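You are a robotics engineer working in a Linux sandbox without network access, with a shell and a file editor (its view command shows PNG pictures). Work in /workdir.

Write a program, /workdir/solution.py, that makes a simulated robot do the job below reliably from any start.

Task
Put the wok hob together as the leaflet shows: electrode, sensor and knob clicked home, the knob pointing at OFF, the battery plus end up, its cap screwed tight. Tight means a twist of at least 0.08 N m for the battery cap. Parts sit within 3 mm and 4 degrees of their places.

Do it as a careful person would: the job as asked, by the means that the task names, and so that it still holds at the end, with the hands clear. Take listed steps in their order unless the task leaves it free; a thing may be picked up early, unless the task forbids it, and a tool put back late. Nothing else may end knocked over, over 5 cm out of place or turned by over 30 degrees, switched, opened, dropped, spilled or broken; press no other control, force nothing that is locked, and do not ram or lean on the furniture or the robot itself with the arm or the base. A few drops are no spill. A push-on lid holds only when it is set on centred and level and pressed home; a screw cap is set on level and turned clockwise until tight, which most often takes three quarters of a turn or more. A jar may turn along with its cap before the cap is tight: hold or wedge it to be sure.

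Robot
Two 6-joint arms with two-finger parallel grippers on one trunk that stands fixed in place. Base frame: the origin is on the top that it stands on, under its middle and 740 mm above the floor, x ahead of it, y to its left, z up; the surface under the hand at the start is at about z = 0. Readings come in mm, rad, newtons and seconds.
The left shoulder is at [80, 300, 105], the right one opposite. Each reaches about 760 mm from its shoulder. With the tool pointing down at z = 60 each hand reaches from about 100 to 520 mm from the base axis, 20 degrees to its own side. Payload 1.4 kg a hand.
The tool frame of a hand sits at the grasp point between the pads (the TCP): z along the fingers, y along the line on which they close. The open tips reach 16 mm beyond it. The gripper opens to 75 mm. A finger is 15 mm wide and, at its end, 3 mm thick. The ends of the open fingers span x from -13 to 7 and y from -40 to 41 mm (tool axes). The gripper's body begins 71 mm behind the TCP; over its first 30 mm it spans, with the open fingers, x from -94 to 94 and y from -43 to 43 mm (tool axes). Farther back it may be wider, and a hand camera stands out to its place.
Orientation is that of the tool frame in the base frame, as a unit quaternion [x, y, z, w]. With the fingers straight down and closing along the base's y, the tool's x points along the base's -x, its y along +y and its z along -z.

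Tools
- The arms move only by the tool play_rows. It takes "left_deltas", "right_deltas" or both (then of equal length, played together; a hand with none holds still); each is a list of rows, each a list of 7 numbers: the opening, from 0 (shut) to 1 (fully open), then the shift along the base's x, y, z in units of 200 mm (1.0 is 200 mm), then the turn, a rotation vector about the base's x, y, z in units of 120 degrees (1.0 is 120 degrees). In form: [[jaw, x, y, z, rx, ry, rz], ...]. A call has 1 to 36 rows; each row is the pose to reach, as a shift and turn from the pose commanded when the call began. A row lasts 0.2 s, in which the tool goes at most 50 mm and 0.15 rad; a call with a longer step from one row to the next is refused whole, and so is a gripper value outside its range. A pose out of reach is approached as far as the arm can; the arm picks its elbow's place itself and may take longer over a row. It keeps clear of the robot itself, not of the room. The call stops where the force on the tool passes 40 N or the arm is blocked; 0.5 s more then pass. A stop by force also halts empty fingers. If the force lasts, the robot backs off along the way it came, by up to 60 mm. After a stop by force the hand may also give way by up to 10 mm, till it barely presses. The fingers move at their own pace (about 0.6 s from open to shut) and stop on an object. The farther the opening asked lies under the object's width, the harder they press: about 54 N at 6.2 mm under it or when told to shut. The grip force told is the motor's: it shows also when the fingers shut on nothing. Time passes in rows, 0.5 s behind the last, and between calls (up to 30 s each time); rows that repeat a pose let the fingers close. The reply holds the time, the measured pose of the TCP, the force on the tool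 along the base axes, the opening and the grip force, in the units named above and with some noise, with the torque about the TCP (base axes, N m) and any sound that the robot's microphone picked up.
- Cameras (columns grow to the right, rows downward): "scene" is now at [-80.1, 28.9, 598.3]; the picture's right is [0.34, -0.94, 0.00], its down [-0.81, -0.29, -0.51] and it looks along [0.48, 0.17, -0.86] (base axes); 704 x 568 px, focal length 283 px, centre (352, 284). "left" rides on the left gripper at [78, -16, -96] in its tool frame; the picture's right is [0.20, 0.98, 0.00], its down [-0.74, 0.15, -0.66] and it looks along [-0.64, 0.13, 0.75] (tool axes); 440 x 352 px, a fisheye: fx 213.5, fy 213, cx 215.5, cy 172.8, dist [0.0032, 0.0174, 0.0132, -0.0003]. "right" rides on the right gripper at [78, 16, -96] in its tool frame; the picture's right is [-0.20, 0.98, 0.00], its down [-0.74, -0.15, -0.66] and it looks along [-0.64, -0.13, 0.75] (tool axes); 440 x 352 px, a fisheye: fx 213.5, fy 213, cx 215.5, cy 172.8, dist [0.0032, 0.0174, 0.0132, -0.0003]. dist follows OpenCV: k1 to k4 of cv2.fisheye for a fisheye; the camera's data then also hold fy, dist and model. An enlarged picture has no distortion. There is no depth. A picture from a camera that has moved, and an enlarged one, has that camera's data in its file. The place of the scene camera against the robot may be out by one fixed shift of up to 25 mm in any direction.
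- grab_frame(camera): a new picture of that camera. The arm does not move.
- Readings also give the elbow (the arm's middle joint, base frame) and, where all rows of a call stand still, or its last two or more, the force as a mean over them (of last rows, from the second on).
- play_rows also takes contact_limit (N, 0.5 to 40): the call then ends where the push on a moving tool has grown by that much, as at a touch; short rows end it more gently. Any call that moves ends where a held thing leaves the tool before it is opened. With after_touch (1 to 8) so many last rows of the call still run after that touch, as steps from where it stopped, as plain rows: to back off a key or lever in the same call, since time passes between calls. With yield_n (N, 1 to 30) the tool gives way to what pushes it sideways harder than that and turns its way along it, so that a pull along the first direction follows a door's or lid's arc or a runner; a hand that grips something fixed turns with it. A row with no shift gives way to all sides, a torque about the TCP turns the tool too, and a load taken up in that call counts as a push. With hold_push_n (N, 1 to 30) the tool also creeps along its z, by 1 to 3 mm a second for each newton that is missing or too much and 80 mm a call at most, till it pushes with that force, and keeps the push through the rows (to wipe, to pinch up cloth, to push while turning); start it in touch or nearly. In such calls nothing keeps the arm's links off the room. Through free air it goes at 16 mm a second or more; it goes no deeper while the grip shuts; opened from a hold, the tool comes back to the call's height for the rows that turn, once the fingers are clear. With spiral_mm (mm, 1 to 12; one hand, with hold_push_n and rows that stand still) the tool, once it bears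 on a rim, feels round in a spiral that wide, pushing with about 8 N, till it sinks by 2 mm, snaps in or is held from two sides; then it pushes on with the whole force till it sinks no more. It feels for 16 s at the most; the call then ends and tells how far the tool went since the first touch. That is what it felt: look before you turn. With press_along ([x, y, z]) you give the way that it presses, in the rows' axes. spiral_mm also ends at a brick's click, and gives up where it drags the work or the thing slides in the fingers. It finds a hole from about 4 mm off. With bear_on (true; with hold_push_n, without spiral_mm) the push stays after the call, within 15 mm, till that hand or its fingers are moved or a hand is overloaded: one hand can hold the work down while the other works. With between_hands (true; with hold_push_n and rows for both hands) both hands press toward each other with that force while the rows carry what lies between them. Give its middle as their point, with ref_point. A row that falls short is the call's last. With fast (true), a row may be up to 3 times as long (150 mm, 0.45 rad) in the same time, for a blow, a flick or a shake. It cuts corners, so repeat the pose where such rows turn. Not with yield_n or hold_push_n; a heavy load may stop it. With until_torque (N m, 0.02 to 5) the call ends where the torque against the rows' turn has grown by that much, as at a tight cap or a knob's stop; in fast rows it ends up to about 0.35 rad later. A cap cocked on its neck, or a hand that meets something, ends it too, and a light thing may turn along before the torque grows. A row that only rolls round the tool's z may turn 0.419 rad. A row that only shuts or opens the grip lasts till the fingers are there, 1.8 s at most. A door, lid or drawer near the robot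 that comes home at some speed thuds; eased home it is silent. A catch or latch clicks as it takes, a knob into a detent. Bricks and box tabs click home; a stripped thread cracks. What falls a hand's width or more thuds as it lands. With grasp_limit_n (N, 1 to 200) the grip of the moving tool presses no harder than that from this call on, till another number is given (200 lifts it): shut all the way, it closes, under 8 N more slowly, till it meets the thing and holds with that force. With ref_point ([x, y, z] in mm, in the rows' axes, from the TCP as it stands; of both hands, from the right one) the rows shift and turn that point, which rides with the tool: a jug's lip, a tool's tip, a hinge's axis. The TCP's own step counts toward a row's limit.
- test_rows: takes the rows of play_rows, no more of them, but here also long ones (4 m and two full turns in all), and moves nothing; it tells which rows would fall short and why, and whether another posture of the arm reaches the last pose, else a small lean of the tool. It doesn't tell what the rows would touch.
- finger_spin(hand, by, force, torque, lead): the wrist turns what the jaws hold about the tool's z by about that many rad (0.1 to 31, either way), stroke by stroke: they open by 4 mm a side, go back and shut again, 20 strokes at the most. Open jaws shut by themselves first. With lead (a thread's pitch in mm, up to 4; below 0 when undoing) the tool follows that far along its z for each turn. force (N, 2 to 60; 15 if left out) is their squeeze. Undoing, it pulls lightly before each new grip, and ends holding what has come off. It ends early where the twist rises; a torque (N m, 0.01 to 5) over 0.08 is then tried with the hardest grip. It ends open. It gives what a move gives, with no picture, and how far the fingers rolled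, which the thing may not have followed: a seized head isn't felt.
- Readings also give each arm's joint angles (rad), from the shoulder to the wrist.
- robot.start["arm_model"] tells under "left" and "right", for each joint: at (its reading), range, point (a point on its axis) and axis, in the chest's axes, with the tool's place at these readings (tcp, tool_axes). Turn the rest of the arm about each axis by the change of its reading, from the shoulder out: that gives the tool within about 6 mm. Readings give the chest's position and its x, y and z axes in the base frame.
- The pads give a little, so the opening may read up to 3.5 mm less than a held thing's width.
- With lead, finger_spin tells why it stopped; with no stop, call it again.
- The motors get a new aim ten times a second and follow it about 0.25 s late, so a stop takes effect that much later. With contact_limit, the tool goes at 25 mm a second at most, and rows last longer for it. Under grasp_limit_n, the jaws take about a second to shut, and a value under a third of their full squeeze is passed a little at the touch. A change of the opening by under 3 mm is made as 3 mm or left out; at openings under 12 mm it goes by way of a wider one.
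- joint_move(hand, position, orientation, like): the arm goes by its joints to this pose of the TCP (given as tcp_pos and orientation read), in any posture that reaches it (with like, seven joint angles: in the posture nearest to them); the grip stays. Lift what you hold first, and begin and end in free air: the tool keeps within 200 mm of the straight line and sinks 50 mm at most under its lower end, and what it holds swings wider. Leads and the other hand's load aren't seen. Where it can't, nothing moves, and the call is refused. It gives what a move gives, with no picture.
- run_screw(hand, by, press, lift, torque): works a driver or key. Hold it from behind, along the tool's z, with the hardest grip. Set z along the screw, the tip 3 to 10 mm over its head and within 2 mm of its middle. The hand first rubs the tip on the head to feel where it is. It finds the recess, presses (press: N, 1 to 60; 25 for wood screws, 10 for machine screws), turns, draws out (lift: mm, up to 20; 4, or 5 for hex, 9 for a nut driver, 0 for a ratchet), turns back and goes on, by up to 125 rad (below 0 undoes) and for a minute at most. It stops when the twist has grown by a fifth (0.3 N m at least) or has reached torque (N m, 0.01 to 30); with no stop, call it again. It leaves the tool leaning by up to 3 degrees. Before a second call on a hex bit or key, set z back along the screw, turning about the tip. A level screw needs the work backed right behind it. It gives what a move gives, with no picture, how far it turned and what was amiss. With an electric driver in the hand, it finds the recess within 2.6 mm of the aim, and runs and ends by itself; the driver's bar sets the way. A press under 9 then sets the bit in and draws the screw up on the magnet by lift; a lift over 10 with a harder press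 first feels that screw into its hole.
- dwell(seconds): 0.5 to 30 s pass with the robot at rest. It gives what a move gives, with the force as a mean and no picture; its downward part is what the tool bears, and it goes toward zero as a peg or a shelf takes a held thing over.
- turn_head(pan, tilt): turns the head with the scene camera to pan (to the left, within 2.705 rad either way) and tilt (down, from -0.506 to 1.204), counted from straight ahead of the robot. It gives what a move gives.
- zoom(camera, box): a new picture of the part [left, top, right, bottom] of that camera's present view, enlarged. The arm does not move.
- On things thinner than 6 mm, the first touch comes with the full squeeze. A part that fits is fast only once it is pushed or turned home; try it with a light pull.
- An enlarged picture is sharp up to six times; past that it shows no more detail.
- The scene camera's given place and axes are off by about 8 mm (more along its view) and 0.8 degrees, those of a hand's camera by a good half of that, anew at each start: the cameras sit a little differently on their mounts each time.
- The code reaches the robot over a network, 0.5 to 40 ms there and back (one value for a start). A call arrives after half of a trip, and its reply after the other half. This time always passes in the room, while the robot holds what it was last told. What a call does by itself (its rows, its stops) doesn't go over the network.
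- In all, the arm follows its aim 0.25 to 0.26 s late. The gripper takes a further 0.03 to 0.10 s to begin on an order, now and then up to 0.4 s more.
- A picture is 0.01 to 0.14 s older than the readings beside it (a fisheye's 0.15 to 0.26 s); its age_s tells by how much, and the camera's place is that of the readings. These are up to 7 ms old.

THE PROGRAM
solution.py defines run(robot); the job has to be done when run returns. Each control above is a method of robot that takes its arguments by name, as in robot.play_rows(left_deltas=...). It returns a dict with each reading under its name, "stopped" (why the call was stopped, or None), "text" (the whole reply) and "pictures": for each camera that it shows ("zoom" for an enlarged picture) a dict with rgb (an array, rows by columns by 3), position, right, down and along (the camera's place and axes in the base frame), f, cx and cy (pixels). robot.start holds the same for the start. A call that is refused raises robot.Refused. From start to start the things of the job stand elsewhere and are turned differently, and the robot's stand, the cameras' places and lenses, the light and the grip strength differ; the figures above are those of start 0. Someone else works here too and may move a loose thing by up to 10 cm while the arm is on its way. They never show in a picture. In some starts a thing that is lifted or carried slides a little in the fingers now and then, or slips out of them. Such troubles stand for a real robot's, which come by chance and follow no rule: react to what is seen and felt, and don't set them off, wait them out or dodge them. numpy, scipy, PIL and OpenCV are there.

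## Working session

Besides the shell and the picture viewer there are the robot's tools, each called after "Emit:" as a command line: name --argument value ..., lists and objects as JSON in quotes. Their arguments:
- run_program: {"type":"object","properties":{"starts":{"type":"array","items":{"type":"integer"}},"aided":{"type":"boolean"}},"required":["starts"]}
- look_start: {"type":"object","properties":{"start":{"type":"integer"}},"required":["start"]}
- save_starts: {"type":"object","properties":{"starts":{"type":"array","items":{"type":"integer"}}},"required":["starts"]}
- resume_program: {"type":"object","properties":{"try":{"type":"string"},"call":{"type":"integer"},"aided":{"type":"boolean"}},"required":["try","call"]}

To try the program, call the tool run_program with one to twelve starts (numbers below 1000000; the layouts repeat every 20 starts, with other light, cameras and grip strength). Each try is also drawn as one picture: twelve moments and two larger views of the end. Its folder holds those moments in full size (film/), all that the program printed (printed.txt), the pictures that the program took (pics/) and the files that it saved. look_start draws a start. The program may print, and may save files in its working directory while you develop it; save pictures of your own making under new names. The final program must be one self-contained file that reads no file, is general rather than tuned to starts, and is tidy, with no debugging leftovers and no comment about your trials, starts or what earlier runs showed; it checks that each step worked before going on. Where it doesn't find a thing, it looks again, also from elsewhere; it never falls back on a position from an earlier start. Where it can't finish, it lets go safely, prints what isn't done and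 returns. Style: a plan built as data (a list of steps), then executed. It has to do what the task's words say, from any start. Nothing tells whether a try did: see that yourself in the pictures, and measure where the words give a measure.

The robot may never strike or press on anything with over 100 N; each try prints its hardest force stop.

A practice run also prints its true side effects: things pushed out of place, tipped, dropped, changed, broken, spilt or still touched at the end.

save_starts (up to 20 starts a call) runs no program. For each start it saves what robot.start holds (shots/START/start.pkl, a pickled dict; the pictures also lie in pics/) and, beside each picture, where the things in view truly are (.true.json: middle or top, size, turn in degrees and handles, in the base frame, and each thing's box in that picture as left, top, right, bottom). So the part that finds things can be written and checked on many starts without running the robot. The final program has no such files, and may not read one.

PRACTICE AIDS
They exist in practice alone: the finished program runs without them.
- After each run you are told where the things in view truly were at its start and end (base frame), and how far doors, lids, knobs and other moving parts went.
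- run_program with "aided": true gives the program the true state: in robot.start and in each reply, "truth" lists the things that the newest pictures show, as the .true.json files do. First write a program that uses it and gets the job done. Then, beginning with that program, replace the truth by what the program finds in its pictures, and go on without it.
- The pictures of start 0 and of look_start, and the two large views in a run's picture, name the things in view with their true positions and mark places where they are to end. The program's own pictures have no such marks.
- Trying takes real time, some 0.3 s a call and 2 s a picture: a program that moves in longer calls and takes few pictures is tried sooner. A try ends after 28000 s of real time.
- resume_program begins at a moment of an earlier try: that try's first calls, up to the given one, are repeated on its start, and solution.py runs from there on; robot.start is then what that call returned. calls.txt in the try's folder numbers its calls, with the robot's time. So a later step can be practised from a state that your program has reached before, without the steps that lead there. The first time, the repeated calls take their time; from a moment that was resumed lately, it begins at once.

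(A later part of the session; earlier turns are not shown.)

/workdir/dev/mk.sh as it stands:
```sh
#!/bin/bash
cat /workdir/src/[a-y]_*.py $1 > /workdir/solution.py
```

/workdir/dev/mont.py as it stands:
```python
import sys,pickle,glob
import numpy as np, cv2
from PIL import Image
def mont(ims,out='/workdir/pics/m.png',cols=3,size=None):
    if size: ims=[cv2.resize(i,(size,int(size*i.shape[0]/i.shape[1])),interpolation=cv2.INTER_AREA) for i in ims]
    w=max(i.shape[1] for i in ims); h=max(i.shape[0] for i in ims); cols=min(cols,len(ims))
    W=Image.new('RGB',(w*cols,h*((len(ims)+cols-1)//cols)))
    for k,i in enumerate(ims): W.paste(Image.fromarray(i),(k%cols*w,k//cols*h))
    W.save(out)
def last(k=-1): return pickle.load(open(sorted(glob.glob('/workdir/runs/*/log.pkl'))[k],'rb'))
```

View /workdir/pics/m.png

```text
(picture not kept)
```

```bash
cd /workdir/dev; python - <<'E'
from PIL import Image; import numpy as np
from mont import mont
mont([np.array(Image.open(f'/workdir/runs/031_start121/pics/{n}_zoom.png').convert('RGB')) for n in (629,655,656,684,685,686)],cols=3,size=520)
E
sed -n 608,645p /workdir/runs/031_start121/calls.txt | tr '\n' ';'
```

```text
608 535.5 s play_rows;609 536.2 s play_rows;610 536.2 s zoom;611 536.3 s zoom;612 536.3 s zoom;613 537.5 s play_rows;614 538.2 s play_rows;615 538.9 s play_rows;616 539.6 s play_rows;617 540.3 s play_rows;618 541.0 s play_rows;619 541.8 s play_rows;620 542.5 s play_rows;621 543.2 s play_rows;622 543.9 s play_rows;623 544.6 s play_rows;624 545.3 s play_rows;625 546.0 s play_rows;626 546.7 s play_rows;627 547.5 s play_rows;628 548.2 s play_rows;629 548.9 s play_rows;630 550.0 s play_rows;631 551.1 s play_rows;632 552.2 s play_rows;633 553.3 s play_rows;634 554.6 s play_rows;635 555.4 s play_rows;636 556.5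 s play_rows;637 557.4 s play_rows;638 558.3 s play_rows;639 558.3 s zoom;640 558.3 s zoom;641 558.3 s zoom;642 558.8 s zoom;643 558.9 s zoom;644 558.9 s zoom;645 565.8 s play_rows;
```

View /workdir/pics/m.png

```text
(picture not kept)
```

```bash
cd /workdir; cp solution.py dev/final_b.py; cat > solution.py <<'E'
def run(robot):
    print([l for l in robot.start['text'].split('\n') if not l.startswith(('left_','chest','head'))])
    robot.zoom(camera='scene',box=[220,150,400,330])
E
```

```text
(no output)
```

Emit:
resume_program --try "031_start121" --call 629

```text
start 121: the program ran to its end; ended at 549 s after 1 calls; force stops 0; side effects: hob case is still touched; hob cell is still touched; picture: runs/032_start121/film.png
truly, at the start (base frame, mm): burner head middle [464.0, -75.0, 32.0], turned -90.0 degrees; flame ring middle [464.0, -208.0, 19.0], turned -90.0 degrees; ring cover middle [336.0, -208.0, 19.0], turned -90.0 degrees; inner flame crown middle [340.0, -117.0, 23.0], turned 85.0 degrees; inner flame cover middle [189.0, -202.0, 8.0], turned -135.0 degrees; wok stand middle [420.0, 385.0, 49.0], turned -90.0 degrees; knob collar middle [263.0, 412.0, 17.0], turned 40.0 degrees; hob battery middle [163.0, -264.0, 25.0], turned 12.0 degrees; spark electrode middle [158.0, -74.0, 6.0], turned 154.0 degrees; flame sensor middle [172.0, -147.0, 7.0], turned 170.0 degrees; hob knob middle [185.0, 272.0, 13.0], turned 61.0 degrees; battery cap middle [251.0, 501.0, 25.0], turned 83.0 degrees; orange t-shirt middle [368.0, -378.0, 36.0], its own corners (two of the hem, then the upper outer ends) [[372.0, -457.0, 5.0], [364.0, -385.0, 5.0], [466.0, -329.0, 5.0], [291.0, -433.0, 5.0]], the middle of its top edge [391.0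, -294.0, 9.0], 21% lying open; washing basket middle [377.0, -381.0, 40.0], turned 0.0 degrees; wok hob case middle [372.0, 130.0, 53.0], turned -90.0 degrees; wok hob work board middle [372.0, 130.0, 13.0], turned -90.0 degrees
truly, at the end (base frame, mm): burner head middle [407.0, 130.0, 100.0], turned -76.0 degrees; flame ring middle [413.0, 129.0, 115.0], turned -4.0 degrees; ring cover middle [414.0, 131.0, 134.0], turned -36.0 degrees; inner flame crown middle [408.0, 131.0, 121.0], turned 136.0 degrees; inner flame cover middle [408.0, 131.0, 133.0], turned -134.0 degrees; wok stand middle [420.0, 385.0, 49.0], turned -90.0 degrees; knob collar middle [272.0, 54.0, 77.0], turned -80.0 degrees; flame sensor middle [361.0, 86.0, 98.0], turned -75.0 degrees; hob knob middle [185.0, 272.0, 13.0], turned 61.0 degrees; battery cap middle [251.0, 501.0, 25.0], turned 83.0 degrees; wok hob case middle [372.0, 130.0, 53.0], turned -90.0 degrees; wok hob work board middle [372.0, 130.0, 13.0], turned -90.0 degrees; orange t-shirt middle [368.0, -378.0, 36.0], its own corners (two of the hem, then the upper outer ends) [[372.0, -457.0, 5.0], [364.0, -385.0, 5.0], [466.0, -329.0, 5.0], [291.0, -433.0, 5.0]], the middle of its top edge [391.0, -294.0, 9.0], 21% lying open; washing basket middle [377.0, -381.0, 40.0], turned 0.0 degrees; gas rail leaflet middle [641.0, 365.0, 133.0], turned -90.0 degrees; light switch rocker middle [735.0, -400.0, 583.0], turned to 7.0 degrees (shut -7.0, open 7.0)
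truly, parts that move: light switch rocker turns from -7 (shut) to 7 (open) degrees: 7 at the start, 7 to 7 on the way, 7 at the end
['time: 548.9', 'right_tcp_pos: [349.0, -373.4, 391.1]', 'right_orientation: [0.096, 0.762, -0.079, 0.635]', 'right_force: [0.5, 0.3, 0.5]', 'right_ft_torque: [-0.02, 0.02, -0.04]', 'right_opening: 27.7', 'right_grasp_force: 0.1', 'right_joint angles: [-0.248, -0.6, 0.0, 1.751, 0.602, 1.573, 0.002]', 'right_elbow: [-65.1, -268.1, 323.1]', "left joints allow a turn about the tool's z of: [3.316, -1.222]"]
```

```bash
cd /workdir; cat > solution.py <<'E'
def run(robot):
    print([l for l in robot.start['text'].split('\n') if not l.startswith(('right_','chest','head'))])
    for i in range(6):
        r=robot.zoom(camera='scene',box=[220,150,400,330])
        print([(t['name'],t['centre']) for t in r['truth'] if 'ring' in t['name']])
        r=robot.dwell(seconds=0.5 if i<4 else 10); print(r['time'],r['left_force'],r['left_tcp_pos'])
E
```

```text
(no output)
```

Emit:
resume_program --try "031_start121" --call 628 --aided true

```text
start 121: the program ran to its end; ended at 573 s after 12 calls; force stops 0; side effects: hob case is still touched; hob cell is still touched; picture: runs/033_start121/film.png
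truly, at the start (base frame, mm): burner head middle [464.0, -75.0, 32.0], turned -90.0 degrees; flame ring middle [464.0, -208.0, 19.0], turned -90.0 degrees; ring cover middle [336.0, -208.0, 19.0], turned -90.0 degrees; inner flame crown middle [340.0, -117.0, 23.0], turned 85.0 degrees; inner flame cover middle [189.0, -202.0, 8.0], turned -135.0 degrees; wok stand middle [420.0, 385.0, 49.0], turned -90.0 degrees; knob collar middle [263.0, 412.0, 17.0], turned 40.0 degrees; hob battery middle [163.0, -264.0, 25.0], turned 12.0 degrees; spark electrode middle [158.0, -74.0, 6.0], turned 154.0 degrees; flame sensor middle [172.0, -147.0, 7.0], turned 170.0 degrees; hob knob middle [185.0, 272.0, 13.0], turned 61.0 degrees; battery cap middle [251.0, 501.0, 25.0], turned 83.0 degrees; orange t-shirt middle [368.0, -378.0, 36.0], its own corners (two of the hem, then the upper outer ends) [[372.0, -457.0, 5.0], [364.0, -385.0, 5.0], [466.0, -329.0, 5.0], [291.0, -433.0, 5.0]], the middle of its top edge [391.0, -294.0, 9.0], 21% lying open; washing basket middle [377.0, -381.0, 40.0], turned 0.0 degrees; wok hob case middle [372.0, 130.0, 53.0], turned -90.0 degrees; wok hob work board middle [372.0, 130.0, 13.0], turned -90.0 degrees
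truly, at the end (base frame, mm): burner head middle [407.0, 130.0, 100.0], turned -76.0 degrees; flame ring middle [408.0, 130.0, 105.0], turned -8.0 degrees; ring cover middle [407.0, 129.0, 113.0], turned -30.0 degrees; inner flame crown middle [408.0, 131.0, 121.0], turned 136.0 degrees; inner flame cover middle [408.0, 131.0, 133.0], turned -134.0 degrees; wok stand middle [420.0, 385.0, 49.0], turned -90.0 degrees; knob collar middle [272.0, 54.0, 77.0], turned -80.0 degrees; flame sensor middle [361.0, 86.0, 98.0], turned -75.0 degrees; hob knob middle [185.0, 272.0, 13.0], turned 61.0 degrees; battery cap middle [251.0, 501.0, 25.0], turned 83.0 degrees; wok hob case middle [372.0, 130.0, 53.0], turned -90.0 degrees; wok hob work board middle [372.0, 130.0, 13.0], turned -90.0 degrees; orange t-shirt middle [368.0, -378.0, 36.0], its own corners (two of the hem, then the upper outer ends) [[372.0, -457.0, 5.0], [364.0, -385.0, 5.0], [466.0, -329.0, 5.0], [291.0, -433.0, 5.0]], the middle of its top edge [391.0, -294.0, 9.0], 21% lying open; washing basket middle [377.0, -381.0, 40.0], turned 0.0 degrees; gas rail leaflet middle [641.0, 365.0, 133.0], turned -90.0 degrees; light switch rocker middle [735.0, -400.0, 583.0], turned to 7.0 degrees (shut -7.0, open 7.0)
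truly, parts that move: light switch rocker turns from -7 (shut) to 7 (open) degrees: 7 at the start, 7 to 7 on the way, 7 at the end
['time: 548.2', 'left_tcp_pos: [264.9, 200.7, 101.7]', 'left_orientation: [-0.117, 0.913, 0.042, 0.389]', 'left_force: [0.3, 0.8, 0.8]', 'left_ft_torque: [0.01, 0.04, -0.01]', 'left_opening: 12.6', 'left_grasp_force: 59.8', 'left_joint angles: [0.791, -0.557, 0.0, 2.428, 0.777, 2.234, 0.874]', 'left_elbow: [-24.1, 385.0, 329.1]', "left joints allow a turn about the tool's z of: [3.316, -1.222]"]
[('flame ring', [408.0, 130.0, 105.0]), ('ring cover', [407.0, 129.0, 113.0])]
549.2 [-0.4, 0.0, 1.8] [264.8, 200.7, 101.7]
[('flame ring', [408.0, 130.0, 105.0]), ('ring cover', [407.0, 129.0, 113.0])]
550.2 [0.9, 0.1, 1.4] [264.8, 200.7, 101.7]
[('flame ring', [408.0, 130.0, 105.0]), ('ring cover', [407.0, 129.0, 113.0])]
551.2 [0.1, 0.3, 1.8] [264.9, 200.7, 101.7]
[('flame ring', [408.0, 130.0, 105.0]), ('ring cover', [407.0, 129.0, 113.0])]
552.3 [-0.3, 0.6, 0.8] [264.9, 200.7, 101.7]
[('flame ring', [408.0, 130.0, 105.0]), ('ring cover', [407.0, 129.0, 113.0])]
562.8 [0.7, 0.4, 1.2] [264.9, 200.7, 101.7]
[('flame ring', [408.0, 130.0, 105.0]), ('ring cover', [407.0, 129.0, 113.0])]
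573.3 [-0.9, 0.5, 1.5] [265.0, 200.6, 101.6]
```

```bash
cd /workdir; cp dev/final_b.py solution.py; ls -la runs/*/log.pkl | awk '{print $5,$9}' | tail -30; df -h /workdir | tail -1; du -sh runs; grep -h GONE runs/02[2-6]*/notes.txt | cut -c1-90
```

```text
8167179 runs/003_start0/log.pkl
211545 runs/005_start10/log.pkl
211467 runs/005_start2/log.pkl
38403810 runs/006_start3/log.pkl
22993319 runs/007_start14/log.pkl
2526882 runs/008_start0/log.pkl
2527947 runs/008_start3/log.pkl
2423146 runs/010_start12/log.pkl
13225557 runs/011_start10/log.pkl
12218129 runs/011_start11/log.pkl
12292545 runs/011_start12/log.pkl
10654571 runs/011_start15/log.pkl
12716406 runs/011_start17/log.pkl
10456479 runs/011_start2/log.pkl
13315507 runs/011_start4/log.pkl
12486587 runs/011_start5/log.pkl
13106012 runs/011_start6/log.pkl
13648771 runs/011_start7/log.pkl
5567122 runs/013_start10/log.pkl
18826456 runs/014_start10/log.pkl
24692025 runs/015_start10/log.pkl
10368128 runs/016_start4/log.pkl
32381805 runs/019_start10/log.pkl
27848472 runs/020_start3/log.pkl
14314326 runs/021_start3/log.pkl
2147369 runs/027_start13/log.pkl
33902399 runs/030_start93/log.pkl
/dev/vda        252G  3.3G   78G   4% /
1.8G	runs
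[768s c481 v181] GONE battery [-208.11 -403.49   25.24] None
[495s c203 v82] GONE sensor [-152.6  -309.12   18.61] None
[240s c108 v62] GONE sensor [-190.3  -321.68    6.5 ] None
[230s c107 v64] GONE battery [-197.82 -404.8    25.23] None
[359s c178 v81] GONE sensor [  25.23 -275.93   19.16] None
[224s c104 v62] GONE crown [ -66.92 -244.46   23.11] None
[201s c100 v60] GONE flame ring [  92.59 -338.58   19.08] None
[429s c223 v115] GONE sensor [-237.22 -201.24   10.91] None
[250s c107 v62] GONE flame ring [  92.56 -338.56   19.11] None
[937s c529 v201] GONE battery [-197.82 -404.79   25.22] None
[261s c131 v71] GONE sensor [-213.3  -316.88    6.49] None
[222s c104 v62] GONE battery [-208.03 -403.62   25.24] None
[1025s c595 v234] GONE battery [-208.05 -403.59   25.24] None
[217s c104 v62] GONE battery [-208.02 -403.6    25.24] None
```

```bash
cd /workdir/dev; ./mk.sh
```

```text
(no output)
```

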